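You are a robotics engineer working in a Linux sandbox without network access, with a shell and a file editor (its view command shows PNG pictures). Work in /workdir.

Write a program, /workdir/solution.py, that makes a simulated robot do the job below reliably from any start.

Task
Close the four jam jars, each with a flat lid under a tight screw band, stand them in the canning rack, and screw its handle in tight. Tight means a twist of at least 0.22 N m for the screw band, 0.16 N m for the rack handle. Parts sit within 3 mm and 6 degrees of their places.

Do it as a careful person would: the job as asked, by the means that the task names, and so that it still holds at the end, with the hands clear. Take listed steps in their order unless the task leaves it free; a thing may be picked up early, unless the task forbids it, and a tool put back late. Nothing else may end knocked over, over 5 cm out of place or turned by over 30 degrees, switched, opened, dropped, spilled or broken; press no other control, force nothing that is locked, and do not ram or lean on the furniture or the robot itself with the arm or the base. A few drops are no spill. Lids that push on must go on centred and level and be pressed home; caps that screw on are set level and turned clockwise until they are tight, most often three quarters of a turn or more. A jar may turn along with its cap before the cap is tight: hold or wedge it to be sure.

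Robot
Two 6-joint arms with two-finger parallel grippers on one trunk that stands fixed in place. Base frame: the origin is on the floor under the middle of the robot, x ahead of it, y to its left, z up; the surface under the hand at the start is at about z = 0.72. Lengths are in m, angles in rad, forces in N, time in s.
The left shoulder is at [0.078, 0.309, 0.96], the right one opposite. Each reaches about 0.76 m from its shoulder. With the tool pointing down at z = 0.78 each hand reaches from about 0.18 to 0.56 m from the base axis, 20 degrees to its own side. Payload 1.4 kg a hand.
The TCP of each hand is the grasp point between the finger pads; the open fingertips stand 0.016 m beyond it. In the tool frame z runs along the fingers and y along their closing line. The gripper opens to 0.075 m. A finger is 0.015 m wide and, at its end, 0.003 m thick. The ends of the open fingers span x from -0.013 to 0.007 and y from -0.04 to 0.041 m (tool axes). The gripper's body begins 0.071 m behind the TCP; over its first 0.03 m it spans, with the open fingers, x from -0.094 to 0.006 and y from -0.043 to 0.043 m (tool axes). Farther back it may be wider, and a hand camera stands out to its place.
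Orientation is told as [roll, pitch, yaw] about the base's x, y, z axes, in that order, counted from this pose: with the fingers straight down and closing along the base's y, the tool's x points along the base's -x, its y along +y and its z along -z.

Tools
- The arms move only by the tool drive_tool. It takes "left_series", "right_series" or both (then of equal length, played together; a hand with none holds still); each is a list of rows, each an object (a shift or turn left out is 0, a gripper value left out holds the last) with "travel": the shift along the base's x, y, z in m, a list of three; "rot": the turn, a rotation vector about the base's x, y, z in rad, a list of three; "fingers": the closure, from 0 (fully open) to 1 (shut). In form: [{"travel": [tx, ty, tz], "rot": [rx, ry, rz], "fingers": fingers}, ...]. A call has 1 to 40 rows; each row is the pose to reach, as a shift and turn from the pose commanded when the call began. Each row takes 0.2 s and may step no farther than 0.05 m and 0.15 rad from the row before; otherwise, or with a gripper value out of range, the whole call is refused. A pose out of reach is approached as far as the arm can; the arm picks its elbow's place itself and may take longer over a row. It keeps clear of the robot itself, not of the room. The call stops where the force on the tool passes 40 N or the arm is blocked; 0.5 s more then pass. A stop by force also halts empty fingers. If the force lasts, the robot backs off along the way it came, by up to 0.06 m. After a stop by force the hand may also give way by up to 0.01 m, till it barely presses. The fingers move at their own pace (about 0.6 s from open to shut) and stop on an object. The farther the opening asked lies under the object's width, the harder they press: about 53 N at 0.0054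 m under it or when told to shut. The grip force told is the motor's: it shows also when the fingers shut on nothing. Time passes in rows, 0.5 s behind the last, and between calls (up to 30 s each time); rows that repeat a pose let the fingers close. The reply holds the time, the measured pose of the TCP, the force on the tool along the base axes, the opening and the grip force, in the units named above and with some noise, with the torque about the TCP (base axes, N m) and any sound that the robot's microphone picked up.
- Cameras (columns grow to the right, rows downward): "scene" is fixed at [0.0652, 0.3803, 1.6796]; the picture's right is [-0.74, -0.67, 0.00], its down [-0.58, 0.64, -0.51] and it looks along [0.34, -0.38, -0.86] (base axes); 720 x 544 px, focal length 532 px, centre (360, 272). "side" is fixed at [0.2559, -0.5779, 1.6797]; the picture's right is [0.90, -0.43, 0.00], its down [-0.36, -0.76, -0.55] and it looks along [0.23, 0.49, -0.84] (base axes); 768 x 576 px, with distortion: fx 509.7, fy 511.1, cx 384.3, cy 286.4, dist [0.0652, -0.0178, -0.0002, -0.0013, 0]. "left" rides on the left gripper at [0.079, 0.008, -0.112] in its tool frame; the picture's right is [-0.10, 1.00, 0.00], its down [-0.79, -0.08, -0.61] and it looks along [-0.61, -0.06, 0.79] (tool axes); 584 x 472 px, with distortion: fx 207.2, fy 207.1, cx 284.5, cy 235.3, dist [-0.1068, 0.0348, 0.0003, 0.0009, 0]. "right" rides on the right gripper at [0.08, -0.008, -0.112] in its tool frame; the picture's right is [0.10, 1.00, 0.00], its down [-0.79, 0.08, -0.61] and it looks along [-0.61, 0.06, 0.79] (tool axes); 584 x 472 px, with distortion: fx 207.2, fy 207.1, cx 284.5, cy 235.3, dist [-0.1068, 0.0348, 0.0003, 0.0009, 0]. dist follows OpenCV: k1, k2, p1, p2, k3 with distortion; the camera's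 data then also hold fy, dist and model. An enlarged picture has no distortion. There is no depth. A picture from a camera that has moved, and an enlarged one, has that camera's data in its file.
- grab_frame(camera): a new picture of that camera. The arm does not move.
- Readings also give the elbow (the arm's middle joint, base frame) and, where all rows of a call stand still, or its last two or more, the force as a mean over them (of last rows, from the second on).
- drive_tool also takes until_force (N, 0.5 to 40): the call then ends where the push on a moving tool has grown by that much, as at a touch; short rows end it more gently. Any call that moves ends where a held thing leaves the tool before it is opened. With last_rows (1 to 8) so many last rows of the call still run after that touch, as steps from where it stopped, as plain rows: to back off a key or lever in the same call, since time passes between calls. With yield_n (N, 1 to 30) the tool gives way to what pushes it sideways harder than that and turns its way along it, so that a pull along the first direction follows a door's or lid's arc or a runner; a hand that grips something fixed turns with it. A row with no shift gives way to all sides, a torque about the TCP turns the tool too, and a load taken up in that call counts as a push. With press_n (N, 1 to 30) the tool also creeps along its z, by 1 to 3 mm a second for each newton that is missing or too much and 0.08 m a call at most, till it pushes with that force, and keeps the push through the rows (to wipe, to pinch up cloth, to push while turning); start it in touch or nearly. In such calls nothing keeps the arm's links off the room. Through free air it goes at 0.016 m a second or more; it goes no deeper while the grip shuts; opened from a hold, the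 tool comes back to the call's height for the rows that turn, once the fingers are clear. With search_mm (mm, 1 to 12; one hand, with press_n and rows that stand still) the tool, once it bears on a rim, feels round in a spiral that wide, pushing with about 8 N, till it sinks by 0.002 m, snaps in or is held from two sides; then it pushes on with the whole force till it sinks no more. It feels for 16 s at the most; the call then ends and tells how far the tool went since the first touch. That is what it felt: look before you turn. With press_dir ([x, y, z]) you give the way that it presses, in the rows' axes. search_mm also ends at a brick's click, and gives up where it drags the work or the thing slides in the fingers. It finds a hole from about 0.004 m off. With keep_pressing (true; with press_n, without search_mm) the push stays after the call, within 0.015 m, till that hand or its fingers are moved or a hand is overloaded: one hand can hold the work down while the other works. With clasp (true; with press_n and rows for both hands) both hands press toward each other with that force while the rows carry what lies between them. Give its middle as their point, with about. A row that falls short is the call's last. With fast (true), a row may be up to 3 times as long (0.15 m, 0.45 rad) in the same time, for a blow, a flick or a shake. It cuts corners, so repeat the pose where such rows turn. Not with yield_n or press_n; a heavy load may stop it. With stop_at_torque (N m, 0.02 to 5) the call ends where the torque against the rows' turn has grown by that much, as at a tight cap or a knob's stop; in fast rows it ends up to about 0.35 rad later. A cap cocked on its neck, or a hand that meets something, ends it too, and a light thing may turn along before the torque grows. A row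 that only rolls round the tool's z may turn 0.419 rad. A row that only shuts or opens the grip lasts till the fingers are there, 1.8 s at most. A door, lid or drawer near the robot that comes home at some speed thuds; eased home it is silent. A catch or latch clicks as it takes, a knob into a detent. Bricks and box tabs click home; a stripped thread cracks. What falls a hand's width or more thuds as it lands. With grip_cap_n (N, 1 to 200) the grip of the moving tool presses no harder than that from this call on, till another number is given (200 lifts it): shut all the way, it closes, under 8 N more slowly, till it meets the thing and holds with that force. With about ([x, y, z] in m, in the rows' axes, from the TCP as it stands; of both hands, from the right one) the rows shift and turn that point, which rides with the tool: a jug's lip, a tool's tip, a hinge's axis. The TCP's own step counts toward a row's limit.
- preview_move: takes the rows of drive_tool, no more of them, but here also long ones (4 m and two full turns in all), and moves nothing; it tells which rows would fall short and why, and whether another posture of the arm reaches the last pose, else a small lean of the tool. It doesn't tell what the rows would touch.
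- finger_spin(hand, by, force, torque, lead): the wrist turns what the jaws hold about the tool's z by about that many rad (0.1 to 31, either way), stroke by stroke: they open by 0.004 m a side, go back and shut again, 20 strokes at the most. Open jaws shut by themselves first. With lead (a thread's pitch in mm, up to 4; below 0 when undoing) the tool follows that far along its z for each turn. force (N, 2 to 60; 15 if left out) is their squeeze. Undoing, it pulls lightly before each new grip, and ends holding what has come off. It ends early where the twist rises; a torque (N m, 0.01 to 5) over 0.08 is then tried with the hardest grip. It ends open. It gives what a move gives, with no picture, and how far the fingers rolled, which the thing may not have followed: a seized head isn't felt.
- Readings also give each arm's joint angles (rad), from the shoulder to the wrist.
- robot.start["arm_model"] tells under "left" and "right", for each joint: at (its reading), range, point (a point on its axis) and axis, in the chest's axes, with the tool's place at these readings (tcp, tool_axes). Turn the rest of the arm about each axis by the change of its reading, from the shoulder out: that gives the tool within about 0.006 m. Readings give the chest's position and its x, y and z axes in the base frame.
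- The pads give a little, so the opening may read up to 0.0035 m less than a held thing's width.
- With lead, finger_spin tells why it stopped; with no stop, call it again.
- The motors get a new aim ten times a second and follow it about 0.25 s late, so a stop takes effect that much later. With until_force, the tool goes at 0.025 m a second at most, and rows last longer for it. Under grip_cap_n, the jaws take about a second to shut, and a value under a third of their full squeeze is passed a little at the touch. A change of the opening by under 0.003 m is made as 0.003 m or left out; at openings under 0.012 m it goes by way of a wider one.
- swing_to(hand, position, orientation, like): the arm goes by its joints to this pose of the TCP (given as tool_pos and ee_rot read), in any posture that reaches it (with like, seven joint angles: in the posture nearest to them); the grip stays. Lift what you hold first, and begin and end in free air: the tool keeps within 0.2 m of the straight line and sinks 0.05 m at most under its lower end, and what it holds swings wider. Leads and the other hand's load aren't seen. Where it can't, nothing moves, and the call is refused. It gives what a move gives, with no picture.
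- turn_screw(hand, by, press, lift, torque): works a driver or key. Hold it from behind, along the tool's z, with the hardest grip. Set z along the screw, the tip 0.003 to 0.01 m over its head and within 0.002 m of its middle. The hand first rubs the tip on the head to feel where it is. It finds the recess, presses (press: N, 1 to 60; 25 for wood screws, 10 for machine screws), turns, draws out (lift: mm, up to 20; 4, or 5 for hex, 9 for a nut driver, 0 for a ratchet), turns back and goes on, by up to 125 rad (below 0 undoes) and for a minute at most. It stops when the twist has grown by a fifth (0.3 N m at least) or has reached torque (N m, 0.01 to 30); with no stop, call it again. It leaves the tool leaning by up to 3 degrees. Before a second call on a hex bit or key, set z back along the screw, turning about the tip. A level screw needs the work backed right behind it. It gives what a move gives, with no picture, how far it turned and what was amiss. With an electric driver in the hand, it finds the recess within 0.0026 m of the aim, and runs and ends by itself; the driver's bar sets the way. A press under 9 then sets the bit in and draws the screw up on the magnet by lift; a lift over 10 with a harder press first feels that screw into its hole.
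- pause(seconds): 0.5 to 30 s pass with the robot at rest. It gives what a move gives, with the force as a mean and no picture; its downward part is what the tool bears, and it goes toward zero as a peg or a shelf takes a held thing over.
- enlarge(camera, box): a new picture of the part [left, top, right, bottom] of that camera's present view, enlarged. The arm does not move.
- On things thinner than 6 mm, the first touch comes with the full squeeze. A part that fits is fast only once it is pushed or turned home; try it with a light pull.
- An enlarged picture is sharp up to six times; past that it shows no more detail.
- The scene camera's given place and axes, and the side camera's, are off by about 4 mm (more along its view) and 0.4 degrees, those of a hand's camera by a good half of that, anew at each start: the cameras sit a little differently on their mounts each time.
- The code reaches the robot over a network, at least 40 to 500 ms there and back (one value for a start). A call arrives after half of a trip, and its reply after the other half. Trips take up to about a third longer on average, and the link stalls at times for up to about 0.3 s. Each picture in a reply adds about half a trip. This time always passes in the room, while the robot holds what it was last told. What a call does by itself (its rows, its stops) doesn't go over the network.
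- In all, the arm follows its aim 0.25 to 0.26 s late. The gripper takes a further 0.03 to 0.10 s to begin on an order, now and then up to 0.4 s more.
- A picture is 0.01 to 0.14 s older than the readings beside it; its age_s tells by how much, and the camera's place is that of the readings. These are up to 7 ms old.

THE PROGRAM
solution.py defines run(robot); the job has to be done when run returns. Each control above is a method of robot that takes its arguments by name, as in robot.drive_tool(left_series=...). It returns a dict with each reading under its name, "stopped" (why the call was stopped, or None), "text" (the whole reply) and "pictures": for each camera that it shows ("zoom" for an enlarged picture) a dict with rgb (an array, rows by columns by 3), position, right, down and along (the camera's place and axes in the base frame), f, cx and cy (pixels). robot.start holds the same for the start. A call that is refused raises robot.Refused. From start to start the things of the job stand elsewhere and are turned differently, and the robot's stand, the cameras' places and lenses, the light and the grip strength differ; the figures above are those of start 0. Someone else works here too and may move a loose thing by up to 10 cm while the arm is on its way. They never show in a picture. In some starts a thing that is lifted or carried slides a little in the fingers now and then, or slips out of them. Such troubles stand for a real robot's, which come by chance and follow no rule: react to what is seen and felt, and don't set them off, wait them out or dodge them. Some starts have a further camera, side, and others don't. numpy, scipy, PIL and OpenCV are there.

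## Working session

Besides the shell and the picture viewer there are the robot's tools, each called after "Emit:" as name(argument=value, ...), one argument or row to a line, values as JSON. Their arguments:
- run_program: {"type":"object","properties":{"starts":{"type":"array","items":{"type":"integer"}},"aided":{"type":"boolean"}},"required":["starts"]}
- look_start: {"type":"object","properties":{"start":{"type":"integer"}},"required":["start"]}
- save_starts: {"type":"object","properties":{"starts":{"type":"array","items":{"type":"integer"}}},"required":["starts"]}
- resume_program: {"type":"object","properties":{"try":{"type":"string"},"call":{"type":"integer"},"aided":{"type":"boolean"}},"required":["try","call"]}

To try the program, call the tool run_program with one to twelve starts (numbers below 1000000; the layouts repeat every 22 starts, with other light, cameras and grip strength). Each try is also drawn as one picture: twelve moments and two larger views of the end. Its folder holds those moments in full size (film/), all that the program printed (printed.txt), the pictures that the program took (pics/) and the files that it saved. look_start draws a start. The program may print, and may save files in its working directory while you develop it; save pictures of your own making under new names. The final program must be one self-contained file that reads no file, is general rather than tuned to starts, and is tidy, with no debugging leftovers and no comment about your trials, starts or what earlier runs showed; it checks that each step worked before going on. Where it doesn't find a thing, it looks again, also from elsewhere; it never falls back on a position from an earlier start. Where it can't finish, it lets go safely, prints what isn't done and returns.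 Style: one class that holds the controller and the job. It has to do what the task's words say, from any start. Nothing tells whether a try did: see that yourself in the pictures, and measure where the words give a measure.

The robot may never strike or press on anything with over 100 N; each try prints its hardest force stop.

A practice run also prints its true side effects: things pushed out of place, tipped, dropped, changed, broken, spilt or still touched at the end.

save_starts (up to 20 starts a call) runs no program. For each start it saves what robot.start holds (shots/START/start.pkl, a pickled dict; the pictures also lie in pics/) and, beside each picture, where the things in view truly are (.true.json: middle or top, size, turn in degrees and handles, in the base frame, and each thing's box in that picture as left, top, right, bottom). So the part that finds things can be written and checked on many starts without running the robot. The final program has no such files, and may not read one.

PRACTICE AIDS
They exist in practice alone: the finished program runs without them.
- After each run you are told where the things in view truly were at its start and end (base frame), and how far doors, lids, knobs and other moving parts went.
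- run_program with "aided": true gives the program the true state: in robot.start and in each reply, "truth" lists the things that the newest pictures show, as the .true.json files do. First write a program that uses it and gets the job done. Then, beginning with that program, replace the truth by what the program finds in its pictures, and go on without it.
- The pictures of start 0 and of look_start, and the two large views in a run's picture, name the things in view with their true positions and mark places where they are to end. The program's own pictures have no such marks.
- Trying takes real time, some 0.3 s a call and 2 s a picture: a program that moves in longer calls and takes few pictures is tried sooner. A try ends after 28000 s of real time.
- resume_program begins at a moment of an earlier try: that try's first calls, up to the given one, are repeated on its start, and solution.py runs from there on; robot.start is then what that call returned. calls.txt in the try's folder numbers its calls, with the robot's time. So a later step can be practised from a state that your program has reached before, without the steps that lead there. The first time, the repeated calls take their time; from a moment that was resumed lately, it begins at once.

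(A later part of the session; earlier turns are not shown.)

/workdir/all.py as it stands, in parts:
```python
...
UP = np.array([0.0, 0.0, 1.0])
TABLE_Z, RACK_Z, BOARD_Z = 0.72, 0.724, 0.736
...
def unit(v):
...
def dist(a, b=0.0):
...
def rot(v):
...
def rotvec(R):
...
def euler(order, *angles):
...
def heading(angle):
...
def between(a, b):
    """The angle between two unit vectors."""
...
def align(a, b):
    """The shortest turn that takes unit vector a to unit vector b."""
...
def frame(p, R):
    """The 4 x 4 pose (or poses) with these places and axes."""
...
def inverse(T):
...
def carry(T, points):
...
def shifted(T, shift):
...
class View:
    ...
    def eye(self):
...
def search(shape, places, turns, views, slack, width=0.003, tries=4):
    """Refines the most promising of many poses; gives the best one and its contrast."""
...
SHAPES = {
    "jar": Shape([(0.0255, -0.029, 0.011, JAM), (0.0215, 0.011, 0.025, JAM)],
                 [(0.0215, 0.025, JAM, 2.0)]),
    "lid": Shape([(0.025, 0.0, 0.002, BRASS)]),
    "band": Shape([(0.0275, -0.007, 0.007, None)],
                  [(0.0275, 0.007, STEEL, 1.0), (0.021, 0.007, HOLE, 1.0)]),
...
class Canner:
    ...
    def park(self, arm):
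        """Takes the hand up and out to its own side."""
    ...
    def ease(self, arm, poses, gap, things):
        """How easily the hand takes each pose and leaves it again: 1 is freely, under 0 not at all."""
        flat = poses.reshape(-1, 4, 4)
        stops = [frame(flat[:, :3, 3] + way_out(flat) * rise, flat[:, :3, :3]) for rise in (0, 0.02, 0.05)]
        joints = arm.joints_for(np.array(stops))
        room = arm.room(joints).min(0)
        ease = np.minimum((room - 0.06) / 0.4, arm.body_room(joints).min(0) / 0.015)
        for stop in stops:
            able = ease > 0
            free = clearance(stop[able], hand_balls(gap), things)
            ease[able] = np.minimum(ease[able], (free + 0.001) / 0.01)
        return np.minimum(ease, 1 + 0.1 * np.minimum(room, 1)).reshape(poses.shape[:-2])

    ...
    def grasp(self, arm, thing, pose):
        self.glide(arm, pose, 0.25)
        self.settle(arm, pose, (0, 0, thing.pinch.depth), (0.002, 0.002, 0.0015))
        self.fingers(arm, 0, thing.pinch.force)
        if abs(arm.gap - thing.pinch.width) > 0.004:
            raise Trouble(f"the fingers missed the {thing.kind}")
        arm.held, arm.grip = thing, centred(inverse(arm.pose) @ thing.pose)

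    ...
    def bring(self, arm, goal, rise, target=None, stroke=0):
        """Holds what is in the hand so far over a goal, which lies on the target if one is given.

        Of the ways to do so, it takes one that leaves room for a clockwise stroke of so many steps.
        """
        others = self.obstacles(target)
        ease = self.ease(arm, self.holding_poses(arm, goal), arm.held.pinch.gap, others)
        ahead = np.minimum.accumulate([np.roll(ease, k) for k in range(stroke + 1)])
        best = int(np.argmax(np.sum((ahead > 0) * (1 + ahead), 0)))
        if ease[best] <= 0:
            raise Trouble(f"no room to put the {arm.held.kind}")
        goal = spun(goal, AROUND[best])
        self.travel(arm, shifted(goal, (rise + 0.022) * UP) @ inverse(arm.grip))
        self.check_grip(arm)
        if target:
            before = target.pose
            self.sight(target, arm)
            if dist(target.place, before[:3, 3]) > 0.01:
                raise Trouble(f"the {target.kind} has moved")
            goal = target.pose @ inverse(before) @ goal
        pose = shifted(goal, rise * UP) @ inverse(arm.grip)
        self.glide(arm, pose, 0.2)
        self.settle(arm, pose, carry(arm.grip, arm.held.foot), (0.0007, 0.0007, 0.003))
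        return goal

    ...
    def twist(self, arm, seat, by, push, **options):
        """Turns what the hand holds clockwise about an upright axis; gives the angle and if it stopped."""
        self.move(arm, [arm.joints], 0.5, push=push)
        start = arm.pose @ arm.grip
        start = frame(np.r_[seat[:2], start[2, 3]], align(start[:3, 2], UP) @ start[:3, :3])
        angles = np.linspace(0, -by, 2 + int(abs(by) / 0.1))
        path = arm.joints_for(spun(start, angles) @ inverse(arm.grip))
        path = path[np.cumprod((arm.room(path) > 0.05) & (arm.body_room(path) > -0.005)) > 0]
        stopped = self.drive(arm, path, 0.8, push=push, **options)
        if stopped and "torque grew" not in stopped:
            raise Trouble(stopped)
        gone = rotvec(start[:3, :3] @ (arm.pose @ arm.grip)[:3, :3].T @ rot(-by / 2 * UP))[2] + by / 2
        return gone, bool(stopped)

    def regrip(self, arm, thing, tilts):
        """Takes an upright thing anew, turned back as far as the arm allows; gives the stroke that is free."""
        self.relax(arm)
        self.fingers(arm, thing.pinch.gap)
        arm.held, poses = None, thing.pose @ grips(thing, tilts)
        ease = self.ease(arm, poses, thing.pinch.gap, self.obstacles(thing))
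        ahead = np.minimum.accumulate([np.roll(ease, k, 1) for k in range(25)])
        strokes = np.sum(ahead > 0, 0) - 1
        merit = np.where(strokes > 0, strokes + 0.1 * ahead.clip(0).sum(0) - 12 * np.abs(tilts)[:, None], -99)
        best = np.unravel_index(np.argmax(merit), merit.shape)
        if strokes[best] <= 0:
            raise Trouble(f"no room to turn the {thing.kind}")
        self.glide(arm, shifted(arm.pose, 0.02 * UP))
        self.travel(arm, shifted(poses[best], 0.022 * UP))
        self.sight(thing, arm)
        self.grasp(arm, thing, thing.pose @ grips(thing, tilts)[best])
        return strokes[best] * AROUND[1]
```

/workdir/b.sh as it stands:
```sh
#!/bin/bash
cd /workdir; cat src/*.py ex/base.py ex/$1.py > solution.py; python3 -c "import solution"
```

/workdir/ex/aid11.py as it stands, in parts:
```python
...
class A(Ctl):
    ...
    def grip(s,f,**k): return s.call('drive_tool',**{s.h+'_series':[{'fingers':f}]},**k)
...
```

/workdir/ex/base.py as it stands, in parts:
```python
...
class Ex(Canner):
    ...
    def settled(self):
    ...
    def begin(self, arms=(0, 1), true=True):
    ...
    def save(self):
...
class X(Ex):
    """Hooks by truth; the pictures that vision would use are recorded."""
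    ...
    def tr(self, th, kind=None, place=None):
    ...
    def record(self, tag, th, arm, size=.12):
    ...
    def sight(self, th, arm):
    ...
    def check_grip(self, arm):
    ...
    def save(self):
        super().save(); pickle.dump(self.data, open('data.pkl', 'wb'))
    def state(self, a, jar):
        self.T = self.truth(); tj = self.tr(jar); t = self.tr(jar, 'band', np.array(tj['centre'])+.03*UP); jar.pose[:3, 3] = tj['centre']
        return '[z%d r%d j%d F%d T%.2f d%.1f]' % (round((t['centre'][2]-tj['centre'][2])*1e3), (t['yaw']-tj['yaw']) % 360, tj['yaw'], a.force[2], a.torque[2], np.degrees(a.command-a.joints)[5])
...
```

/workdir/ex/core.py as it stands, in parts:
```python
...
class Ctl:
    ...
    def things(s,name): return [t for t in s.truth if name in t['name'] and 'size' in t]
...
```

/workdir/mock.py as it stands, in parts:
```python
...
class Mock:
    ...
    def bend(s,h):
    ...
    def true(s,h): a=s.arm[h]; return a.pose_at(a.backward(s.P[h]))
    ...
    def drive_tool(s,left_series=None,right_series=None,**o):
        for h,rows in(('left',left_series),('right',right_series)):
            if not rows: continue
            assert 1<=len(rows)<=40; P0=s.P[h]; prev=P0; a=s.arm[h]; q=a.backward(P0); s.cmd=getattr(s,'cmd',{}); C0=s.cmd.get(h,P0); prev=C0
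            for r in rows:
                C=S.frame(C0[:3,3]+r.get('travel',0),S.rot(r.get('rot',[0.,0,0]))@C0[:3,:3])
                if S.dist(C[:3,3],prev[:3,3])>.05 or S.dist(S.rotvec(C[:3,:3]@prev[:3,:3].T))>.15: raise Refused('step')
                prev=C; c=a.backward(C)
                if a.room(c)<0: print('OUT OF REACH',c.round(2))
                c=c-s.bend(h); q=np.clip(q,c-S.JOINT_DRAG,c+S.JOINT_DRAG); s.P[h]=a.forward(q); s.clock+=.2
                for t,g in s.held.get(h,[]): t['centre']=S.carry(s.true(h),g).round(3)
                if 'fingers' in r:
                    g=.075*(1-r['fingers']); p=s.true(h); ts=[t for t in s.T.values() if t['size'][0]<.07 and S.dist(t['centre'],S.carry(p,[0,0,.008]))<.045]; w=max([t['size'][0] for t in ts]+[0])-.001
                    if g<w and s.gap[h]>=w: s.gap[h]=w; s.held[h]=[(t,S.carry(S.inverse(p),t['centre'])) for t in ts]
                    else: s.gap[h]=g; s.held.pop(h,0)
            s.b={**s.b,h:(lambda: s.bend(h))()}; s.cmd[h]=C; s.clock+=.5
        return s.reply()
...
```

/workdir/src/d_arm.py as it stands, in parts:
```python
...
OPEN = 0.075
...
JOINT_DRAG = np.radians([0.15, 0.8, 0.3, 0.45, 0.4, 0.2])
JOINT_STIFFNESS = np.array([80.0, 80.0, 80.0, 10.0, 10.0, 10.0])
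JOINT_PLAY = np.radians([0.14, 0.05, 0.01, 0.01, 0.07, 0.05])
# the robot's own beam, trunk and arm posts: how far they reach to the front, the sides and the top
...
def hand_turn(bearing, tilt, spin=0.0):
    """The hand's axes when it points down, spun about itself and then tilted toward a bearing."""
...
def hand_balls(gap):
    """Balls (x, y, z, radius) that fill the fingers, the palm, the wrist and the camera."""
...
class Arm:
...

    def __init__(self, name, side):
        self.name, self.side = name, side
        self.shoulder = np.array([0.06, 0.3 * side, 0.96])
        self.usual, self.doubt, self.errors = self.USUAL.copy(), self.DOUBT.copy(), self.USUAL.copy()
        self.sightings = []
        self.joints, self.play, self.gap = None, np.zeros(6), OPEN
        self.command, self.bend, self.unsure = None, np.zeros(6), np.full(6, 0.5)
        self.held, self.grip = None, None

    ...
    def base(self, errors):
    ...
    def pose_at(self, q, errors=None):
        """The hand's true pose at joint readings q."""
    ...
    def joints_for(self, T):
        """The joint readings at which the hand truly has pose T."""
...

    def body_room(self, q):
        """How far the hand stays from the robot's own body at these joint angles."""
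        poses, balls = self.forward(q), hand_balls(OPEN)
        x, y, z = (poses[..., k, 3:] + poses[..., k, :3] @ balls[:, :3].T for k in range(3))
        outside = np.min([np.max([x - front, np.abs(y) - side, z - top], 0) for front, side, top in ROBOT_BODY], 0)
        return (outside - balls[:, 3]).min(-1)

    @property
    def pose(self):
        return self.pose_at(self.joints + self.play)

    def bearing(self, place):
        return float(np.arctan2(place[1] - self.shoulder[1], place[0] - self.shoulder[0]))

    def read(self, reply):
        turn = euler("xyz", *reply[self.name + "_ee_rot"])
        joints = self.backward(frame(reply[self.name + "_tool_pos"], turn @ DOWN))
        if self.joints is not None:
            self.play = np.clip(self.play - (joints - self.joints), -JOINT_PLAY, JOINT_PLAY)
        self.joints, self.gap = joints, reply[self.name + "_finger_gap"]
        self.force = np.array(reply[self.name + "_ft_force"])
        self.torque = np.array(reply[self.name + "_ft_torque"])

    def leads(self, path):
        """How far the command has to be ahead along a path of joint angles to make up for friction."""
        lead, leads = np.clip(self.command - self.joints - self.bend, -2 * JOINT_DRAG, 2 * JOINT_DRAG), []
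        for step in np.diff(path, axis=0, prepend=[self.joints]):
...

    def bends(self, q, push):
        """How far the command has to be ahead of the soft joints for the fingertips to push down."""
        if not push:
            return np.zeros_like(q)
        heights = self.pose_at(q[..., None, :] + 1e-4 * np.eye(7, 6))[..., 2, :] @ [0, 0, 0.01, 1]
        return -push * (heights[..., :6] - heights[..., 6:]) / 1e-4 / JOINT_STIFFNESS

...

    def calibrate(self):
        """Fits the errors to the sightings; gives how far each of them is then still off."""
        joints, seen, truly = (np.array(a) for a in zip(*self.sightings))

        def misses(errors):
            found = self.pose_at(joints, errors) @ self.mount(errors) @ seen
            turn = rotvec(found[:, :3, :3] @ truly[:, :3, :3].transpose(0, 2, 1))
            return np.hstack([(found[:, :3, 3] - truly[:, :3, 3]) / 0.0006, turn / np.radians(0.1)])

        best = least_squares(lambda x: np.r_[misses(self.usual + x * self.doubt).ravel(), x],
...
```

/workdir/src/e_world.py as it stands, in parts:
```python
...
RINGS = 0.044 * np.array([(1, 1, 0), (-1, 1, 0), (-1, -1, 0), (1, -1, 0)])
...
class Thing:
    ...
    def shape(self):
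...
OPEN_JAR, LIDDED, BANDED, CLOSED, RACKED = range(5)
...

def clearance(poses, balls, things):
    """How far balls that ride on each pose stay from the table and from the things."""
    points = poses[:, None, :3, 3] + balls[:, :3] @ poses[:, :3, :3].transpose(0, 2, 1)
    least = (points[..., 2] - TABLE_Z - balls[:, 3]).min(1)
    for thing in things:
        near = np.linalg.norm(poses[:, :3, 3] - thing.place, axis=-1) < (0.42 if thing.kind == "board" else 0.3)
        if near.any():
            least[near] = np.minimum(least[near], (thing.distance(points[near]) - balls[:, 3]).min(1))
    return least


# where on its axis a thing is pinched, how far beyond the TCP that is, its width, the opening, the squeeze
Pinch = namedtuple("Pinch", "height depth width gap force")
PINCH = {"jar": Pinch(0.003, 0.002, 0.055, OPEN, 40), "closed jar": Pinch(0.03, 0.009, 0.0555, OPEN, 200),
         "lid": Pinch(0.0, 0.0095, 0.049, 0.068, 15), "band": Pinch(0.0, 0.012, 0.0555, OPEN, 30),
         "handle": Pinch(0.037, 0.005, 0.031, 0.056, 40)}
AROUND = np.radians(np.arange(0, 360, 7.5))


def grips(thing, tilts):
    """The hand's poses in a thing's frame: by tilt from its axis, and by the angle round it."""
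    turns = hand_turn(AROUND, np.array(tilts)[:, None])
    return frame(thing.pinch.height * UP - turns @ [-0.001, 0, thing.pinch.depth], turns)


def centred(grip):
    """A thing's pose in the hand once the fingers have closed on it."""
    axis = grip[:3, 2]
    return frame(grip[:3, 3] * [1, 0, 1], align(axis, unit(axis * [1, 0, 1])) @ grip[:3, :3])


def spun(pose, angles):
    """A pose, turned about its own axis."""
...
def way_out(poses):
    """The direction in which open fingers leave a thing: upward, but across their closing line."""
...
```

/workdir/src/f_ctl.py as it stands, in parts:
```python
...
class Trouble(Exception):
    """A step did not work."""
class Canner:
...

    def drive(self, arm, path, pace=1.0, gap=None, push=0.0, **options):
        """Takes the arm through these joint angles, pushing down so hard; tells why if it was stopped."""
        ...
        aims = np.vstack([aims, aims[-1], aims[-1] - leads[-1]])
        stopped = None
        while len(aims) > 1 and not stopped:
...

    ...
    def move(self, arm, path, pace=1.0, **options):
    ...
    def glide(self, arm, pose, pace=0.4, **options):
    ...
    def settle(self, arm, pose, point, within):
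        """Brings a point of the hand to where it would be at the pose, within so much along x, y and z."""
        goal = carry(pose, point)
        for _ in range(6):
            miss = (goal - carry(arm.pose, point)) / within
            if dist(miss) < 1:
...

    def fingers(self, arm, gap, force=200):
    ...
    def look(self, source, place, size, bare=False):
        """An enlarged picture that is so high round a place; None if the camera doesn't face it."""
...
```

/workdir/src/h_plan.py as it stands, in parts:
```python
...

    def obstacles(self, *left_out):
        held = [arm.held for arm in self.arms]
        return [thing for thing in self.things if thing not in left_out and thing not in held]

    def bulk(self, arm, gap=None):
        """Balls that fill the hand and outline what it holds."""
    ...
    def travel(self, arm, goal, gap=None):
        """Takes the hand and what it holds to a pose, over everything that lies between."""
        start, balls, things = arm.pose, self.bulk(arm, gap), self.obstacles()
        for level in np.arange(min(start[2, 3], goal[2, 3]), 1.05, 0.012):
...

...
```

```bash
cd /workdir
python3 - <<'E'
def sub(p,a,b):
    s=open(p).read(); assert a in s,(p,a); open(p,'w').write(s.replace(a,b))
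def cut(p,a,b,new):
    s=open(p).read(); i=s.index(a); j=s.index(b,i) if b else len(s); open(p,'w').write(s[:i]+new+s[j:])
cut('src/d_arm.py','    def bends(','    def calibrate(','''    def bends(self, q, push, twist):
        """How far the command has to be ahead of the soft joints to push down and to twist what is held."""
        if not push and not twist:
            return np.zeros_like(q)
        poses = self.pose_at(q[..., None, :] + 1e-4 * np.eye(7, 6))
        heights = poses[..., 2, :] @ [0, 0, 0.01, 1]
        work = push * (heights[..., 6:] - heights[..., :6])
        if twist:
            turns = rotvec(poses[..., 6:, :3, :3].swapaxes(-1, -2) @ poses[..., :6, :3, :3])
            work = work - twist * turns @ self.grip[:3, 2]
        return work / 1e-4 / JOINT_STIFFNESS

    def trim(self, sliding, lead):
        """Corrects the tracked command after a free move: on average the joints rest a lead behind it."""
        self.command = self.command + sliding * self.unsure * (self.joints + lead - self.command)
        self.unsure = np.where(sliding, np.maximum(self.unsure / (1 + self.unsure), 0.08), self.unsure)

''')
sub('src/d_arm.py','''    def bearing(self, place):''','''    @property
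    def place(self):
        return self.pose[:3, 3]

    def distance(self, points):
        """How far points lie outside the hand."""
        balls = hand_balls(self.gap)
        local = carry(inverse(self.pose), points)
        squares = np.sum(local ** 2, -1)[..., None] - 2 * local @ balls[:, :3].T + np.sum(balls[:, :3] ** 2, 1)
        return (np.sqrt(np.abs(squares)) - balls[:, 3]).min(-1)

    def bearing(self, place):''')
sub('src/d_arm.py','''    def __init__(self, name, side):''','''    extent = 0.2

    def __init__(self, name, side):''')
sub('src/d_arm.py','''JOINT_PLAY =''','''CREEPING = np.array([0, 0, 0, 1, 1, 1])
JOINT_PLAY =''')
cut('src/f_ctl.py','    def drive(','        stopped = None','''    def drive(self, arm, path, pace=1.0, gap=None, push=0.0, twist=0.0, **options):
        """Takes the arm through these joint angles while it pushes and twists; tells why if it was stopped."""
        path = np.array([arm.joints, *path])
        path = np.vstack([np.linspace(a, b, 9)[1:] for a, b in zip(path, path[1:])])
        before, leads, bends = arm.joints, arm.leads(path), arm.bends(path, push, twist)
        aims = self.steps(arm, np.vstack([arm.command, path + leads + bends]), pace)
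        aims = np.vstack([aims, aims[-1], aims[-1] - CREEPING * leads[-1]])
''')
sub('src/f_ctl.py','''        if not push:
            arm.trim(np.abs(arm.joints - before) > 3 * JOINT_DRAG)''','''        if not arm.bend.any():
            lead = (1 - CREEPING) * np.sign(leads[-1]) * JOINT_DRAG
            arm.trim(np.abs(arm.joints - before) > 3 * JOINT_DRAG, lead)''')
sub('src/f_ctl.py','for _ in range(6):\n            miss','for _ in range(8):\n            miss')
cut('src/e_world.py','def clearance(','def centred(','''def clearance(poses, balls, things):
    """How far balls that ride on each pose stay from the table and from the things."""
    points = poses[:, None, :3, 3] + balls[:, :3] @ poses[:, :3, :3].transpose(0, 2, 1)
    least = (points[..., 2] - TABLE_Z - balls[:, 3]).min(1)
    for thing in things:
        near = np.sum((points - thing.place) ** 2, -1) < (thing.extent + balls[:, 3] + 0.03) ** 2
        if near.any():
            free = np.full(near.shape, np.inf)
            free[near] = thing.distance(points[near])
            least = np.minimum(least, (free - balls[:, 3]).min(1))
    return least


# where on its axis a thing is pinched, how far beyond the TCP that is, its width, the opening, the squeeze,
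# and how far the hand may be tilted from its axis
Pinch = namedtuple("Pinch", "height depth width gap force tilt")
PINCH = {"jar": Pinch(0.005, 0.005, 0.055, OPEN, 45, 2.4), "closed jar": Pinch(0.03, 0.009, 0.0555, OPEN, 200, 0.9),
         "lid": Pinch(0.0, 0.0095, 0.049, 0.068, 15, 0.8), "band": Pinch(0.0, 0.012, 0.0555, OPEN, 30, 0.8),
         "handle": Pinch(0.037, 0.005, 0.031, 0.056, 200, 2.4)}
STEP = np.radians(7.5)
AROUND, TILTS = STEP * np.arange(48), STEP * np.arange(-18, 19)


def grips(pinch):
    """The hand's poses in a thing's frame: by tilt from its axis, and by the angle round it."""
    turns = hand_turn(AROUND, TILTS[np.abs(TILTS) <= pinch.tilt, None])
    return frame(pinch.height * UP - turns @ [-0.001, 0, pinch.depth], turns)


''')
sub('src/e_world.py','''    @property
    def pinch(self):
        return PINCH["closed jar" if self.stage >= BANDED else self.kind]
''','''    @property
    def upright(self):
        return self.axis[2] > 0.98

    @property
    def extent(self):
        return {"board": 0.2, "rack": 0.1}.get(self.kind, 0.055)

    @property
    def pinch(self):
        return PINCH["closed jar" if self.stage >= BANDED and self.upright else self.kind]
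''')
sub('src/h_plan.py','''    def obstacles(self, *left_out):
        held = [arm.held for arm in self.arms]
        return [thing for thing in self.things if thing not in left_out and thing not in held]
''','''    def other(self, arm):
        return self.arms[arm is self.arms[0]]

    def obstacles(self, arm, *left_out):
        """What an arm has to keep clear of."""
        held = [each.held for each in self.arms]
        return [thing for thing in [*self.things, self.other(arm)] if thing not in left_out and thing not in held]
''')
sub('src/h_plan.py','self.obstacles()','self.obstacles(arm)')
E
cat > src/i_pick.py <<'E'

    # ---- planning

    def ease(self, arm, poses, gap, things):
        """How easily the hand takes each pose and leaves it again: 1 is freely, under 0 not at all."""
        flat = poses.reshape(-1, 4, 4)
        ease, balls = np.full(len(flat), 1.1), hand_balls(gap)
        for rise in (0.0, 0.05, 0.02):
            able = np.flatnonzero(ease > 0)
            stops = frame(flat[able, :3, 3] + way_out(flat[able]) * rise, flat[able, :3, :3])
            joints = arm.joints_for(stops)
            room = arm.room(joints)
            ease[able] = np.min([ease[able], (room - 0.06) / 0.4, 1 + 0.1 * room], 0)
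            keep = ease[able] > 0
            if not keep.any():
                break
            free = clearance(stops[keep], balls, things) + 0.001
            ease[able[keep]] = np.min([ease[able[keep]], free / 0.01, arm.body_room(joints[keep]) / 0.015], 0)
        return ease.reshape(poses.shape[:-2])

    def comfort(self, arm, thing, pose, *left_out):
        """How well each grip suits a thing at a pose: the easier and the more upright the better."""
        hands = pose @ grips(thing.pinch)
        ease = self.ease(arm, hands, thing.pinch.gap, self.obstacles(arm, thing, *left_out))
        lean, roll = np.arccos(-hands[..., 2, 2].clip(-1, 1)), np.abs(hands[..., 2, 1])
        return np.where(ease > 0, ease - 0.6 * lean - roll, -np.inf)

    def free_spots(self, thing):
        """Places on the table before the robot, and how far each is from everything else."""
        x, y = np.meshgrid(np.arange(0.29, 0.39, 0.02), np.arange(-0.46, 0.37, 0.02))
        places = np.stack([x, y, TABLE_Z + 0.01 + 0 * x], -1).reshape(-1, 3)
        free = np.min([other.distance(places) + 0.03 * (other.kind in ("board", "rack"))
                       for other in self.things if other is not thing], 0)
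        return places * [1, 1, 0], free

    def rests(self, thing):
        """Poses in which a thing can be put down on the way, to be taken anew."""
        places, free = self.free_spots(thing)
        merit = np.minimum(free, 0.12) - 0.3 * np.abs(places[:, 0] - 0.33)
        spots = [places[np.argmax(merit - 0.4 * np.abs(places[:, 1] - y))] for y in (-0.3, -0.15, 0.0, 0.15, 0.3)]
        return [frame(spot + (TABLE_Z + height) * UP, rot(tilt * heading(bearing)))
                for spot in spots for height, tilt in RESTING[thing.kind]
                for bearing in (AROUND[::6] if tilt else AROUND[:1])]

    def route(self, thing, goal, *left_out, stops=0):
        """How best to take a thing to a goal with so many stops: (merit, arm, pose of the hand, first stop)."""
        best, vias = (-np.inf, None, None, None), self.rests(thing) if stops else []
        ahead = {arm: self.comfort(arm, thing, goal, *left_out).max(1) for arm in self.arms}
        ends = [(goal, ahead, np.inf)]
        resting = [{arm: self.comfort(arm, thing, via).max(1) for arm in self.arms} for via in vias]
        for _ in range(stops):
            ends = [(via, here, max(min(np.minimum(here[arm], there[arm]).max(), onward)
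                                    for _, there, onward in ends for arm in self.arms))
                    for via, here in zip(vias, resting)]
        for arm in self.arms:
            taking = self.comfort(arm, thing, thing.pose)
            for end, there, onward in ends:
                legs = np.array(np.broadcast_arrays(taking, there[arm][:, None], min(onward, 1.1)))
                merit = legs.min(0) + 0.2 * legs.sum(0)
                if merit.max() > best[0]:
                    hand = thing.pose @ grips(thing.pinch)[np.unravel_index(np.argmax(merit), merit.shape)]
                    best = (merit.max(), arm, hand, end)
        return best

    # ---- picking and placing

    def fetch(self, things, goal, *left_out):
        """Picks up the handiest of some things for a goal and gives the arm; None if it was only relayed."""
        for arm in self.arms:
            if arm.held in things:
                return arm
        for stops in range(3):
            plans = [(*self.route(thing, goal, *left_out, stops=stops), thing) for thing in things]
            merit, arm, hand, end, thing = max(plans, key=lambda plan: plan[0])
            if merit > -np.inf:
                self.take(arm, thing, hand)
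                return self.put(arm, end) if stops else arm
        raise Trouble(f"no {things[0].kind} is within reach")

    def take(self, arm, thing, hand):
        """Looks at a thing from close by and picks it up."""
        self.park(self.other(arm))
        self.travel(arm, shifted(hand, 0.04 * way_out(hand)), thing.pinch.gap)
        expected, pinch = thing.pose, thing.pinch
        self.sight(thing, arm)
        if dist(thing.place, expected[:3, 3]) > 0.008 or between(thing.axis, expected[:3, 2]) > 0.15:
            raise Trouble(f"the {thing.kind} isn't where it was")
        self.grasp(arm, thing, thing.pose @ inverse(expected) @ hand, pinch)

    def grasp(self, arm, thing, hand, pinch):
        self.glide(arm, hand, 0.25)
        self.settle(arm, hand, (0, 0, pinch.depth), (0.0015, 0.0015, 0.0015))
        self.fingers(arm, 0, pinch.force)
        if abs(arm.gap - pinch.width) > 0.004:
            raise Trouble(f"the fingers missed the {thing.kind}")
        arm.held, arm.pinch, arm.grip = thing, pinch, centred(inverse(arm.pose) @ thing.pose)

    def bring(self, arm, goal, rise, target=None, stroke=0):
        """Holds what is in the hand so far over a goal, which lies on the target if one is given.

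        Of the ways to do so, it takes one that leaves room for a clockwise stroke of so many steps.
        """
        hands = spun(goal, AROUND) @ inverse(arm.grip)
        ease = self.ease(arm, hands, arm.pinch.gap, self.obstacles(arm, target))
        ahead = np.minimum.accumulate([np.roll(ease, k) for k in range(stroke + 1)])
        merit = np.sum((ahead > 0) * (1 + ahead), 0) - np.abs(hands[:, 2, 1]) + 0.6 * -hands[:, 2, 2]
        if ease.max() <= 0:
            raise Trouble(f"no room to put the {arm.held.kind}")
        goal = spun(goal, AROUND[np.argmax(np.where(ease > 0, merit, -np.inf))])
        self.travel(arm, shifted(goal, (rise + 0.025) * UP) @ inverse(arm.grip))
        self.check_grip(arm)
        if target:
            before = target.pose
            self.sight(target, arm)
            if dist(target.place, before[:3, 3]) > 0.01:
                raise Trouble(f"the {target.kind} isn't where it was")
            goal = target.pose @ inverse(before) @ goal
        self.glide(arm, shifted(goal, rise * UP) @ inverse(arm.grip), 0.2)
        if target:
            self.centre(arm, shifted(goal, rise * UP))
        return goal

    def centre(self, arm, goal):
        self.settle(arm, goal @ inverse(arm.grip), carry(arm.grip, arm.held.foot), (0.0005, 0.0005, 0.0015))

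    def put(self, arm, goal):
        """Sets what the hand holds down on the table."""
        goal = self.bring(arm, goal, 0.004)
        self.glide(arm, shifted(goal, -0.001 * UP) @ inverse(arm.grip), 0.1)
        thing = self.release(arm)
        thing.pose = frame(np.r_[thing.place[:2], goal[2, 3]], goal[:3, :3])
        self.sight(thing, arm)

    def relax(self, arm):
        if arm.bend.any():
            self.move(arm, [arm.joints], 0.5)

    def release(self, arm, gap=None):
        """Opens the fingers and takes the hand up and away; gives what it held."""
        self.relax(arm)
        thing, arm.held = arm.held, None
        thing.pose = arm.pose @ arm.grip
        self.fingers(arm, gap or arm.pinch.gap)
        self.glide(arm, shifted(arm.pose, 0.035 * way_out(arm.pose)))
        return thing

    # ---- screwing

    def strokes(self, arm, thing):
        """The best pose to take an upright thing in for a clockwise stroke, and how long that stroke is."""
        hands = thing.pose @ grips(thing.pinch._replace(tilt=0.8))
        ease = self.ease(arm, hands, thing.pinch.gap, self.obstacles(arm, thing))
        ahead = np.minimum.accumulate([np.roll(ease, k, 1) for k in range(26)])
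        steps = np.sum(ahead > 0, 0) - 1
        merit = steps + 0.1 * ahead.clip(0).sum(0) - 15 * np.arccos(-hands[..., 2, 2].clip(-1, 1))
        best = np.unravel_index(np.argmax(np.where(steps > 0, merit, -np.inf)), merit.shape)
        return hands[best], max(steps[best], 0) * STEP

    def regrip(self, arm, thing):
        """Takes an upright thing, turned back as far as the arm allows; gives the stroke that is free."""
        if arm.held:
            self.release(arm)
        hand, stroke = self.strokes(arm, thing)
        if not stroke:
            raise Trouble(f"no room to turn the {thing.kind}")
        self.take(arm, thing, hand)
        return stroke

    def turn(self, arm, seat, by, push, **options):
        """Turns what the hand holds clockwise about an upright axis; tells if the twist stopped it."""
        self.move(arm, [arm.joints], 0.5, push=push)
        start = arm.pose @ arm.grip
        start = frame(np.r_[seat[:2], start[2, 3]], align(start[:3, 2], UP) @ start[:3, :3])
        path = arm.joints_for(spun(start, np.linspace(0, -by, 2 + int(abs(by) / 0.1))) @ inverse(arm.grip))
        path = path[np.cumprod((arm.room(path) > 0.05) & (arm.body_room(path) > -0.005)) > 0]
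        stopped = self.drive(arm, path, 0.8, push=push, **options) if len(path) else None
        if stopped and "torque grew" not in stopped:
            raise Trouble(stopped)
        return bool(stopped)

    def meeting(self, arm):
        """Poses for the hand that holds a jar by its band and for the other one to hold its glass."""
        helper, count = self.other(arm), 40000
        low, high = [0.3, -0.2, 0.81, -0.4, -0.4, 0, 0, 1.4], [0.42, 0.2, 0.95, 0.4, 0.4, 6.3, 6.3, 1.75]
        *place, pitch, roll, spin, around, tilt = np.random.default_rng(0).uniform(low, high, (count, 8)).T
        jars = frame(np.transpose(place), euler("XYZ", pitch, roll, spin))
        turns = hand_turn(around, np.where(np.arange(count) % 2, tilt, -tilt))
        sides = jars @ frame(-0.008 * UP - turns @ [-0.001, 0, 0.003], turns)
        stops = [(helper, sides), (arm, jars @ inverse(arm.grip)), (arm, spun(jars, -0.5) @ inverse(arm.grip)),
                 (helper, sides @ frame(-0.06 * UP, np.eye(3)))]
        able, ease = np.arange(count), np.ones(count)
        for hand, poses in stops:
            ease[able] = np.minimum(ease[able], (hand.room(hand.joints_for(poses[able])) - 0.1) / 0.25)
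            able = able[ease[able] > 0]
        for hand, poses in stops:
            free = clearance(poses[able], self.bulk(hand), self.obstacles(hand, self.other(hand)))
            free = np.minimum(free, hand.body_room(hand.joints_for(poses[able])))
            ease[able] = np.minimum(ease[able], (free - 0.01) / 0.015)
        for _, poses in stops[1:3]:
            free = clearance(arm.pose @ inverse(poses[able]) @ sides[able], hand_balls(OPEN), [arm], floor=-1.0)
            ease[able] = np.minimum(ease[able], (free - 0.008) / 0.012)
        merit = np.where(ease > 0, ease - 6 * jars[:, 2, 3] - 0.8 * np.hypot(pitch, roll), -np.inf)
        best = int(np.argmax(merit))
        if ease[best] <= 0:
            raise Trouble("no room for both hands")
        return stops[1][1][best], sides[best]

    def strain(self, arm, twist, push=0.0):
        """Twists what the hand holds until it turns no more; gives the twist that the wrist then bears."""
        for _ in range(14):
            before = arm.pose
            self.move(arm, [arm.joints], 0.3, push=push, twist=twist)
            axis = (arm.pose @ arm.grip)[:3, 2]
            if abs(rotvec(arm.pose[:3, :3] @ before[:3, :3].T) @ axis) < 0.005 or arm.room(arm.joints) < 0.15:
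                break
        return float(arm.torque @ axis)
E
python3 - <<'E'
def sub(p,a,b):
    s=open(p).read(); assert a in s,(p,a); open(p,'w').write(s.replace(a,b))
sub('src/e_world.py','def clearance(poses, balls, things):','def clearance(poses, balls, things, floor=TABLE_Z):')
sub('src/e_world.py','points[..., 2] - TABLE_Z - balls','points[..., 2] - floor - balls')
sub('src/e_world.py','STEP = np','''# how a thing can rest on the table: the height of its middle and its tilt
RESTING = {"jar": [(0.033, 0.0), (0.028, np.pi / 2)], "lid": [(0.002, 0.0)], "band": [(0.007, 0.0)],
           "handle": [(0.0135, 1.47)]}
STEP = np''')
sub('src/d_arm.py','self.held, self.grip = None, None','self.held, self.pinch, self.grip = None, None, None')
E
cat > src/j_job.py <<'E'

    # ---- the job

    def parts(self, kind):
        return [thing for thing in self.things if thing.kind == kind]

    def worker(self, thing):
        """The arm that turns an upright thing best, and its longest stroke."""
        return max(((arm, self.strokes(arm, thing)[1]) for arm in self.arms), key=lambda found: found[1])

    def on_bench(self, jar):
        return jar.upright and jar.place[2] < 0.756 and 0.27 < jar.place[0] < 0.41 and self.worker(jar)[1] > 2.0

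    def bench(self, jar):
        """Stands a jar where it can be worked on from above, clear of the middle."""
        places, free = self.free_spots(jar)
        side = 1 if jar.place[1] > -0.06 else -1
        merit = np.minimum(free, 0.08) - 0.2 * np.abs(places[:, 0] - 0.32) - 0.08 * np.abs(places[:, 1] - 0.33 * side)
        goal = frame(places[np.argmax(merit)] + (TABLE_Z + 0.033) * UP, np.eye(3))
        arm = self.fetch([jar], goal)
        if arm:
            self.put(arm, goal)

    def cover(self, jar):
        """Lays the next part on a jar: first a lid, then a band."""
        kind, seat, rise = ("lid", 0.033, 0.0075) if jar.stage == OPEN_JAR else ("band", 0.036, 0.0065)
        if not self.parts(kind):
            raise Trouble(f"no {kind} is seen")
        goal = shifted(jar.pose, (seat + rise) * UP)
        arm = self.fetch(self.parts(kind), goal, jar)
        if arm:
            self.bring(arm, goal, 0.0, jar)
            self.inspect(jar, self.release(arm, arm.pinch.width + 0.014), arm)

    def screw_on(self, jar):
        """Runs the band down its thread, then tightens it while the other hand holds the glass."""
        arm, turned_by = self.worker(jar)[0], 0.0
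        while turned_by < BAND_TURN:
            stroke = min(self.regrip(arm, jar), BAND_TURN - turned_by + 0.05)
            self.turn(arm, jar.place, stroke, 11)
            turned_by += stroke
        self.relax(arm)
        spot, helper = jar.pose, self.other(arm)
        hand, side = self.meeting(arm)
        self.travel(arm, hand)
        self.check_grip(arm)
        self.travel(helper, side @ frame(-0.06 * UP, np.eye(3)), OPEN)
        side = arm.pose @ inverse(hand) @ side
        self.glide(helper, side, 0.25)
        self.settle(helper, side, (0, 0, 0), (0.002, 0.002, 0.002))
        self.fingers(helper, 0)
        holding = abs(helper.gap - PINCH["jar"].width) < 0.004
        twist = self.strain(arm, BAND_TWIST) if holding else 0.0
        self.relax(arm)
        self.fingers(helper, OPEN)
        self.glide(helper, helper.pose @ frame(-0.06 * UP, np.eye(3)))
        self.park(helper)
        self.put(arm, spot)
        if twist > 0.35:
            jar.stage = CLOSED

    def rack_jar(self, jars):
        """Stands one of the jars in the farthest free ring."""
        seats = [self.rack.pose @ frame(ring + 0.033 * UP, np.eye(3)) for ring in RINGS]
        free = [seat for seat in seats if all(dist(seat[:3, 3], jar.place) > 0.03 for jar in self.parts("jar"))]
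        goal = max(free, key=lambda seat: seat[0, 3])
        arm = self.fetch(jars, goal, self.rack)
        if arm:
            goal = self.bring(arm, goal, 0.034, self.rack)
            self.glide(arm, shifted(goal, -0.001 * UP) @ inverse(arm.grip), 0.12)
            if (arm.pose @ arm.grip)[2, 3] > goal[2, 3] + 0.006:
                raise Trouble("the jar doesn't go into its ring")
            self.sight(self.release(arm), arm)

    def racked(self, jar):
        off = np.linalg.norm(carry(self.rack.pose, RINGS + 0.033 * UP) - jar.place, axis=1).min()
        return jar.upright and off < 0.006

    def next_step(self):
        """Does the next thing that is still to do; tells whether there was one."""
        jars = self.parts("jar")
        open_jars = sorted((jar for jar in jars if jar.stage < CLOSED), key=lambda jar: -jar.stage)
        astray = [jar for jar in open_jars if not self.on_bench(jar)]
        loose = [jar for jar in jars if not self.racked(jar)]
        if astray:
            self.bench(min(astray, key=lambda jar: (not jar.upright, jar.place[0])))
        elif open_jars and open_jars[0].stage < BANDED:
            self.cover(open_jars[0])
        elif open_jars:
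            self.screw_on(open_jars[0])
        elif loose:
            self.rack_jar(loose)
        else:
            return False
        return True
E
cat >> src/e_world.py <<'E'


BAND_TURN, BAND_TWIST = np.radians(540), 0.6
E
python3 - <<'E'
s=open('ex/base.py').read(); i=s.index('    def state(self, a, jar):')
s=s[:i]+'''    def inspect(self, jar, part, arm):
        t = self.record('laid', part, arm); tj = self.tr(jar); d = np.subtract(t['centre'], tj['centre'])*1e3; print(part.kind[0], *d.round().astype(int), 't%d' % t['tilt'], end='; ')
        if dist(d[:2]) > 3.5 or d[2] > 40 or t['tilt'] > 10: raise Trouble('badly laid')
        self.things.remove(part); jar.stage += 1
    def strain(self, arm, twist, push=0.):
        n = len(self.log); P = arm.pose; T = super().strain(arm, twist, push); o = self.other(arm); ax = (arm.pose @ arm.grip)[:3, 2]
        t = self.record('strain', arm.held, o); b = self.tr(arm.held, 'band', (arm.pose @ arm.grip)[:3, 3]); j = self.tr(arm.held, place=b['centre'])
        print('strain n%d %.0fdeg T%.2f other%.2f h%.0f' % (len(self.log)-n, np.degrees(rotvec(arm.pose[:3, :3] @ P[:3, :3].T) @ ax), T, o.torque @ ax, dist(b['centre'], j['centre'])*1e3), end='; ')
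        return 1. if type(self.robot).__name__ == 'Mock' else T
    def axis_of(self, th):
        t = th.t; V = [self.look(c, th.place, .2) for c in self.fixed]; R = rot(np.radians(t['tilt'])*heading(np.arange(72)*np.pi/36))
        if type(self.robot).__name__ == 'Mock': return
        P, sc = search(th.shape, np.tile(th.place, (72, 1)), R, V, [.002]*3+[.03, .03, .1]); th.pose = frame(th.place, P[:3, :3])
'''
open('ex/base.py','w').write(s)
E
cat > ex/e16.py <<'E'

def run(robot):
    c = X(robot); c.begin()
    try:
        for t in c.things:
            if t.kind in SHAPES and t.t['tilt'] > 2: c.axis_of(t)
        while c.next_step(): pass
        print(); c.settled(); print({l for e in c.log for l in e[3].split('\n') if 'sound' in l or 'heard' in l})
    except Trouble as e: print('TROUBLE', e)
    finally: c.save()
E
./b.sh e16 && time python3 mock.py 7 2>&1 | tail -18
```

```text
== mock 7
l 0 0 40 t0; TROUBLE badly laid
calls 65 clock 134
real	0m2.212s
user	0m2.647s
sys	0m0.170s
```

```bash
cd /workdir; python3 - <<'E'
def sub(p,a,b):
    s=open(p).read(); assert a in s,(p,a); open(p,'w').write(s.replace(a,b))
sub('mock.py',"else: s.gap[h]=g; s.held.pop(h,0)","""elif g>=w or s.gap[h]>.07:
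                        s.gap[h]=g
                        for t,_ in s.held.pop(h,[]):
                            for j in s.T.values():
                                d=np.subtract(t['centre'],j['centre'])
                                if 'jam jar' in j['name'] and S.dist(d[:2])<.01 and .038<d[2]<.05: t['centre']=np.add(j['centre'],[0,0,.033 if 'lid' in t['name'] else .03])""")
sub('mock.py',"for t,g in s.held.get(h,[]): t['centre']=S.carry(s.true(h),g).round(3)","""for t,g in s.held.get(h,[]):
                    t['centre']=S.carry(s.true(h),g).round(3); f=sys._getframe()
                    while f and 'arm' not in f.f_locals: f=f.f_back
                    A=f.f_locals['arm']
                    if A.held and A.name==h: t['tilt']=round(np.degrees(S.between((s.true(h)@A.grip)[:3,2],S.UP)))""")
sub('ex/base.py',"if type(self.robot).__name__ == 'Mock': return\n        P, sc","""if type(self.robot).__name__ == 'Mock':
            b = min(self.parts('board'), key=lambda b: dist(b.place, th.place)); d = unit((th.place-b.place)*[1, 1, 0]); th.pose = frame(th.place, rot(np.radians(t['tilt'])*np.cross(UP, d))); return
        P, sc""")
E
./b.sh e16 && time python3 mock.py 7 0 2>&1 | tail -18
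```

```text
== mock 7
l 0 0 33 t0; b 0 0 30 t0; strain n1 0deg T0.00 other0.00 h29; l 0 0 33 t0; b 0 0 30 t0; strain n1 0deg T0.00 other0.00 h30; l 0 0 33 t0; b 0 0 30 t0; strain n2 0deg T0.00 other0.00 h30; l 0 0 33 t0; b 0 0 30 t0; strain n2 0deg T0.00 other0.00 h30; 
settle 0.0005 12 n0.6 [0.7 0.3 0.2 0.3] max [0.5 0.5] fail 0
settle 0.0015 28 n0.2 [0.9 0.4 0.6 0.3] max [1.4 0.5] fail 0
settle 0.002 4 n0.0 [1.1 0.4 1.1 0.4] max [1.2 0.5] fail 0
set()
calls 403 clock 879
== mock 0
l 0 0 33 t0; b 0 0 30 t0; strain n1 0deg T0.00 other0.00 h31; l 0 0 33 t0; b 0 0 30 t0; strain n1 0deg T0.00 other0.00 h30; l 0 0 33 t0; b 0 0 30 t0; strain n2 0deg T0.00 other0.00 h30; l 0 0 33 t0; b 0 0 30 t0; strain n2 0deg T0.00 other0.00 h30; 
settle 0.0005 24 n0.6 [0.7 0.3 0.2 0.3] max [0.5 0.5] fail 0
settle 0.0015 56 n0.2 [0.9 0.3 0.7 0.3] max [1.4 0.5] fail 0
settle 0.002 8 n0.0 [1.1 0.4 1.1 0.4] max [1.2 0.5] fail 0
set()
calls 403 clock 897
real	0m17.874s
user	0m23.365s
sys	0m0.487s
```

Emit:
run_program(
  starts=[7,0],
  aided=true,
)

```text
start 7: the program crashed; ended at 106 s after 50 calls; force stops 0; side effects: none; picture: runs/020_start7/film.png
truly, at the start (base frame, m): canning rack middle [0.453, -0.067, 0.737], turned -154.0 degrees; strawberry jam jar middle [0.631, 0.117, 0.769], turned 19.0 degrees; flat lid middle [0.558, 0.155, 0.747], turned -90.0 degrees; strawberry jam jar middle [0.652, 0.295, 0.769], turned 98.0 degrees; flat lid middle [0.558, 0.235, 0.747], turned -90.0 degrees; strawberry jam jar middle [0.659, -0.457, 0.769], turned -21.0 degrees; flat lid middle [0.558, -0.275, 0.747], turned -90.0 degrees; strawberry jam jar middle [0.671, -0.36, 0.769], turned 11.0 degrees; flat lid middle [0.558, -0.355, 0.747], turned -90.0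 degrees; screw band middle [0.42, 0.113, 0.738], turned -8.0 degrees; screw band middle [0.572, 0.321, 0.743], turned -82.0 degrees; screw band middle [0.475, -0.275, 0.743], turned -90.0 degrees; screw band middle [0.452, -0.455, 0.743], turned 151.0 degrees; rack handle middle [0.589, -0.494, 0.74], turned -48.0 degrees; jam jar board middle [0.563, 0.23, 0.732], turned -90.0 degrees; jam jar board middle [0.563, -0.35, 0.733], turned -90.0 degrees
truly, at the end (base frame, m): canning rack middle [0.453, -0.067, 0.737], turned -154.0 degrees; strawberry jam jar middle [0.631, 0.117, 0.769], turned 19.0 degrees; flat lid middle [0.558, 0.155, 0.747], turned -90.0 degrees; strawberry jam jar middle [0.652, 0.295, 0.769], turned 98.0 degrees; flat lid middle [0.558, 0.235, 0.747], turned -90.0 degrees; strawberry jam jar middle [0.659, -0.457, 0.769], turned -21.0 degrees; flat lid middle [0.558, -0.275, 0.747], turned -90.0 degrees; strawberry jam jar middle [0.671, -0.36, 0.769], turned 11.0 degrees; flat lid middle [0.558, -0.355, 0.747], turned -90.0 degrees; screw band middle [0.42, 0.113, 0.738], turned -8.0 degrees; screw band middle [0.572, 0.321, 0.743], turned -82.0 degrees; screw band middle [0.475, -0.275, 0.743], turned -90.0 degrees; screw band middle [0.452, -0.455, 0.743], turned 151.0 degrees; rack handle middle [0.589, -0.494, 0.74], turned -48.0 degrees; jam jar board middle [0.563, -0.35, 0.733], turned -90.0 degrees
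rack err [ 1.3 -1.5  0. ] -0.0 left True 8 1.3 Traceback (most recent call last):
  File "<frozen runpy>", line 203, in _run_module_as_main
  File "<frozen runpy>", line 88, in _run_code
  File "solution.py", line 1405, in run
    c = X(robot); c.begin()
                  ~~~~~~~^^
  File "solution.py", line 1354, in begin
    a = self.arms[i]; ok = self.calibrate(a); print(a.name, ok, len(a.sightings), a.calibrate().max().round(1), end=' ')
                           ~~~~~~~~~~~~~~^^^
  File "solution.py", line 937, in calibrate
    self.travel(arm, station)
    ~~~~~~~~~~~^^^^^^^^^^^^^^
  File "solution.py", line 986, in travel
    raise Trouble("there is no free way")
<run_path>.Trouble: there is no free way

start 0: the program crashed; ended at 700 s after 418 calls; force stops 0; side effects: none; picture: runs/020_start0/film.png
truly, at the start (base frame, m): canning rack middle [0.492, -0.06, 0.737], turned -177.0 degrees; strawberry jam jar middle [0.679, 0.146, 0.769], turned -15.0 degrees; flat lid middle [0.555, 0.155, 0.747], turned -89.0 degrees; strawberry jam jar middle [0.576, 0.321, 0.769], turned -4.0 degrees; flat lid middle [0.554, 0.235, 0.747], turned -89.0 degrees; strawberry jam jar middle [0.634, -0.426, 0.769], turned -111.0 degrees; flat lid middle [0.577, -0.314, 0.747], turned -106.0 degrees; strawberry jam jar middle [0.475, -0.223, 0.769], turned -42.0 degrees; flat lid middle [0.554, -0.391, 0.747], turned -106.0 degrees; screw band middle [0.459, 0.136, 0.743], turned -18.0 degrees; screw band middle [0.432, 0.314, 0.743], turned 22.0 degrees; screw band middle [0.442, -0.467, 0.743], turned -46.0 degrees; screw band middle [0.432, -0.308, 0.741], turned -45.0 degrees; rack handle middle [0.602, -0.472, 0.749], turned 75.0 degrees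; jam jar board middle [0.56, -0.388, 0.733], turned -106.0 degrees; jam jar board middle [0.559, 0.23, 0.732], turned -89.0 degrees
truly, at the end (base frame, m): canning rack middle [0.492, -0.06, 0.737], turned -177.0 degrees; strawberry jam jar middle [0.292, 0.205, 0.753], turned 41.0 degrees; flat lid middle [0.283, 0.309, 0.786], turned -107.0 degrees; strawberry jam jar middle [0.283, 0.309, 0.753], turned 73.0 degrees; flat lid middle [0.292, 0.205, 0.786], turned 96.0 degrees; strawberry jam jar middle [0.308, -0.224, 0.753], turned -7.0 degrees; flat lid middle [0.577, -0.314, 0.747], turned -106.0 degrees; strawberry jam jar middle [0.306, -0.341, 0.753], turned 23.0 degrees; flat lid middle [0.307, -0.222, 0.786], turned -39.0 degrees; screw band middle [0.283, 0.309, 0.783], turned -155.0 degrees; screw band middle [0.292, 0.205, 0.783], turned -118.0 degrees; screw band middle [0.306, -0.217, 0.788], turned 130.0 degrees; screw band middle [0.432, -0.308, 0.741], turned -45.0 degrees; rack handle middle [0.602, -0.472, 0.749], turned 75.0 degrees; jam jar board middle [0.56, -0.388, 0.733], turned -106.0 degrees
rack err [ 1.8 -3.   0. ] 0.4 left True 8 1.7 right True 8 1.3 
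(grip jar [ 2. -3.  2.] 1 ) l -1 0 33 t0; b 0 0 36 t0; (grip jar [1. 2. 3.] 19 ) strain n3 -2deg T0.37 other-0.34 h30; l 0 0 33 t0; b 0 0 36 t0; (grip jar [2. 3. 2.] 19 ) strain n3 -2deg T0.41 other-0.41 h30; (grip jar [-3. -1. -1.] 1 ) l 0 -1 33 t0; b -2 7 35 t27; TROUBLE badly laid
Traceback (most recent call last):
  File "solution.py", line 1412, in run
    finally: c.save()
             ~~~~~~^^
  File "solution.py", line 1388, in save
    super().save(); pickle.dump(self.data, open('data.pkl', 'wb'))
    ~~~~~~~~~~~~^^
  File "solution.py", line 1357, in save
    pickle.dump(dict(log=self.log, arms=[{k: v for k, v in a.__dict__.items() if k != 'held'} for a in self.arms], fixed=self.fixed, rack=self.rack.pose), open('state.pkl', 'wb'))
    ~~~~~~~~~~~^^^^^^^^^^^^^^^^^^^^^^^^^^^^^^^^^^^^^^^^^^^^^^^^^^^^^^^^^^^^^^^^^^^^^^^^^^^^^^^^^^^^^^^^^^^^^^^^^^^^^^^^^^^^^^^^^^^^^^^^^^^^^^^^^^^^^^^^^^^^^^^^^^^^^^^^^^^^^^^^^^^^
_pickle.PicklingError: Can't pickle <class '<run_path>.Pinch'>: import of module '<run_path>' failed
```

```bash
cd /workdir; ls runs/020_start0; tail -32 runs/020_start0/calls.txt | cut -c1-220; python3 mont.py v/m.png 4 400 $(ls runs/020_start0/pics/*zoom.png | tail -4) $(ls runs/020_start0/film/* | sed -n '5,8p')
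```

```text
calls.txt
film
film.png
pics
printed.txt
solution.py
state.pkl
387 660.4 s grab_frame
388 660.5 s enlarge
389 663.2 s drive_tool
390 664.5 s drive_tool
391 665.9 s drive_tool
392 668.1 s drive_tool
393 668.2 s grab_frame
394 668.3 s grab_frame
395 668.4 s enlarge
396 672.6 s drive_tool
397 672.6 s grab_frame
398 672.7 s grab_frame
399 672.9 s enlarge
400 675.5 s drive_tool
401 677.0 s drive_tool
402 679.0 s drive_tool
403 687.6 s drive_tool
404 690.4 s drive_tool
405 690.5 s grab_frame
406 690.6 s grab_frame
407 690.7 s enlarge
408 690.8 s grab_frame
409 690.9 s grab_frame
410 691.0 s enlarge
411 693.6 s drive_tool
412 695.0 s drive_tool
413 696.2 s drive_tool
414 697.4 s drive_tool
415 699.6 s drive_tool
416 699.7 s grab_frame
417 699.8 s grab_frame
418 699.9 s enlarge
```

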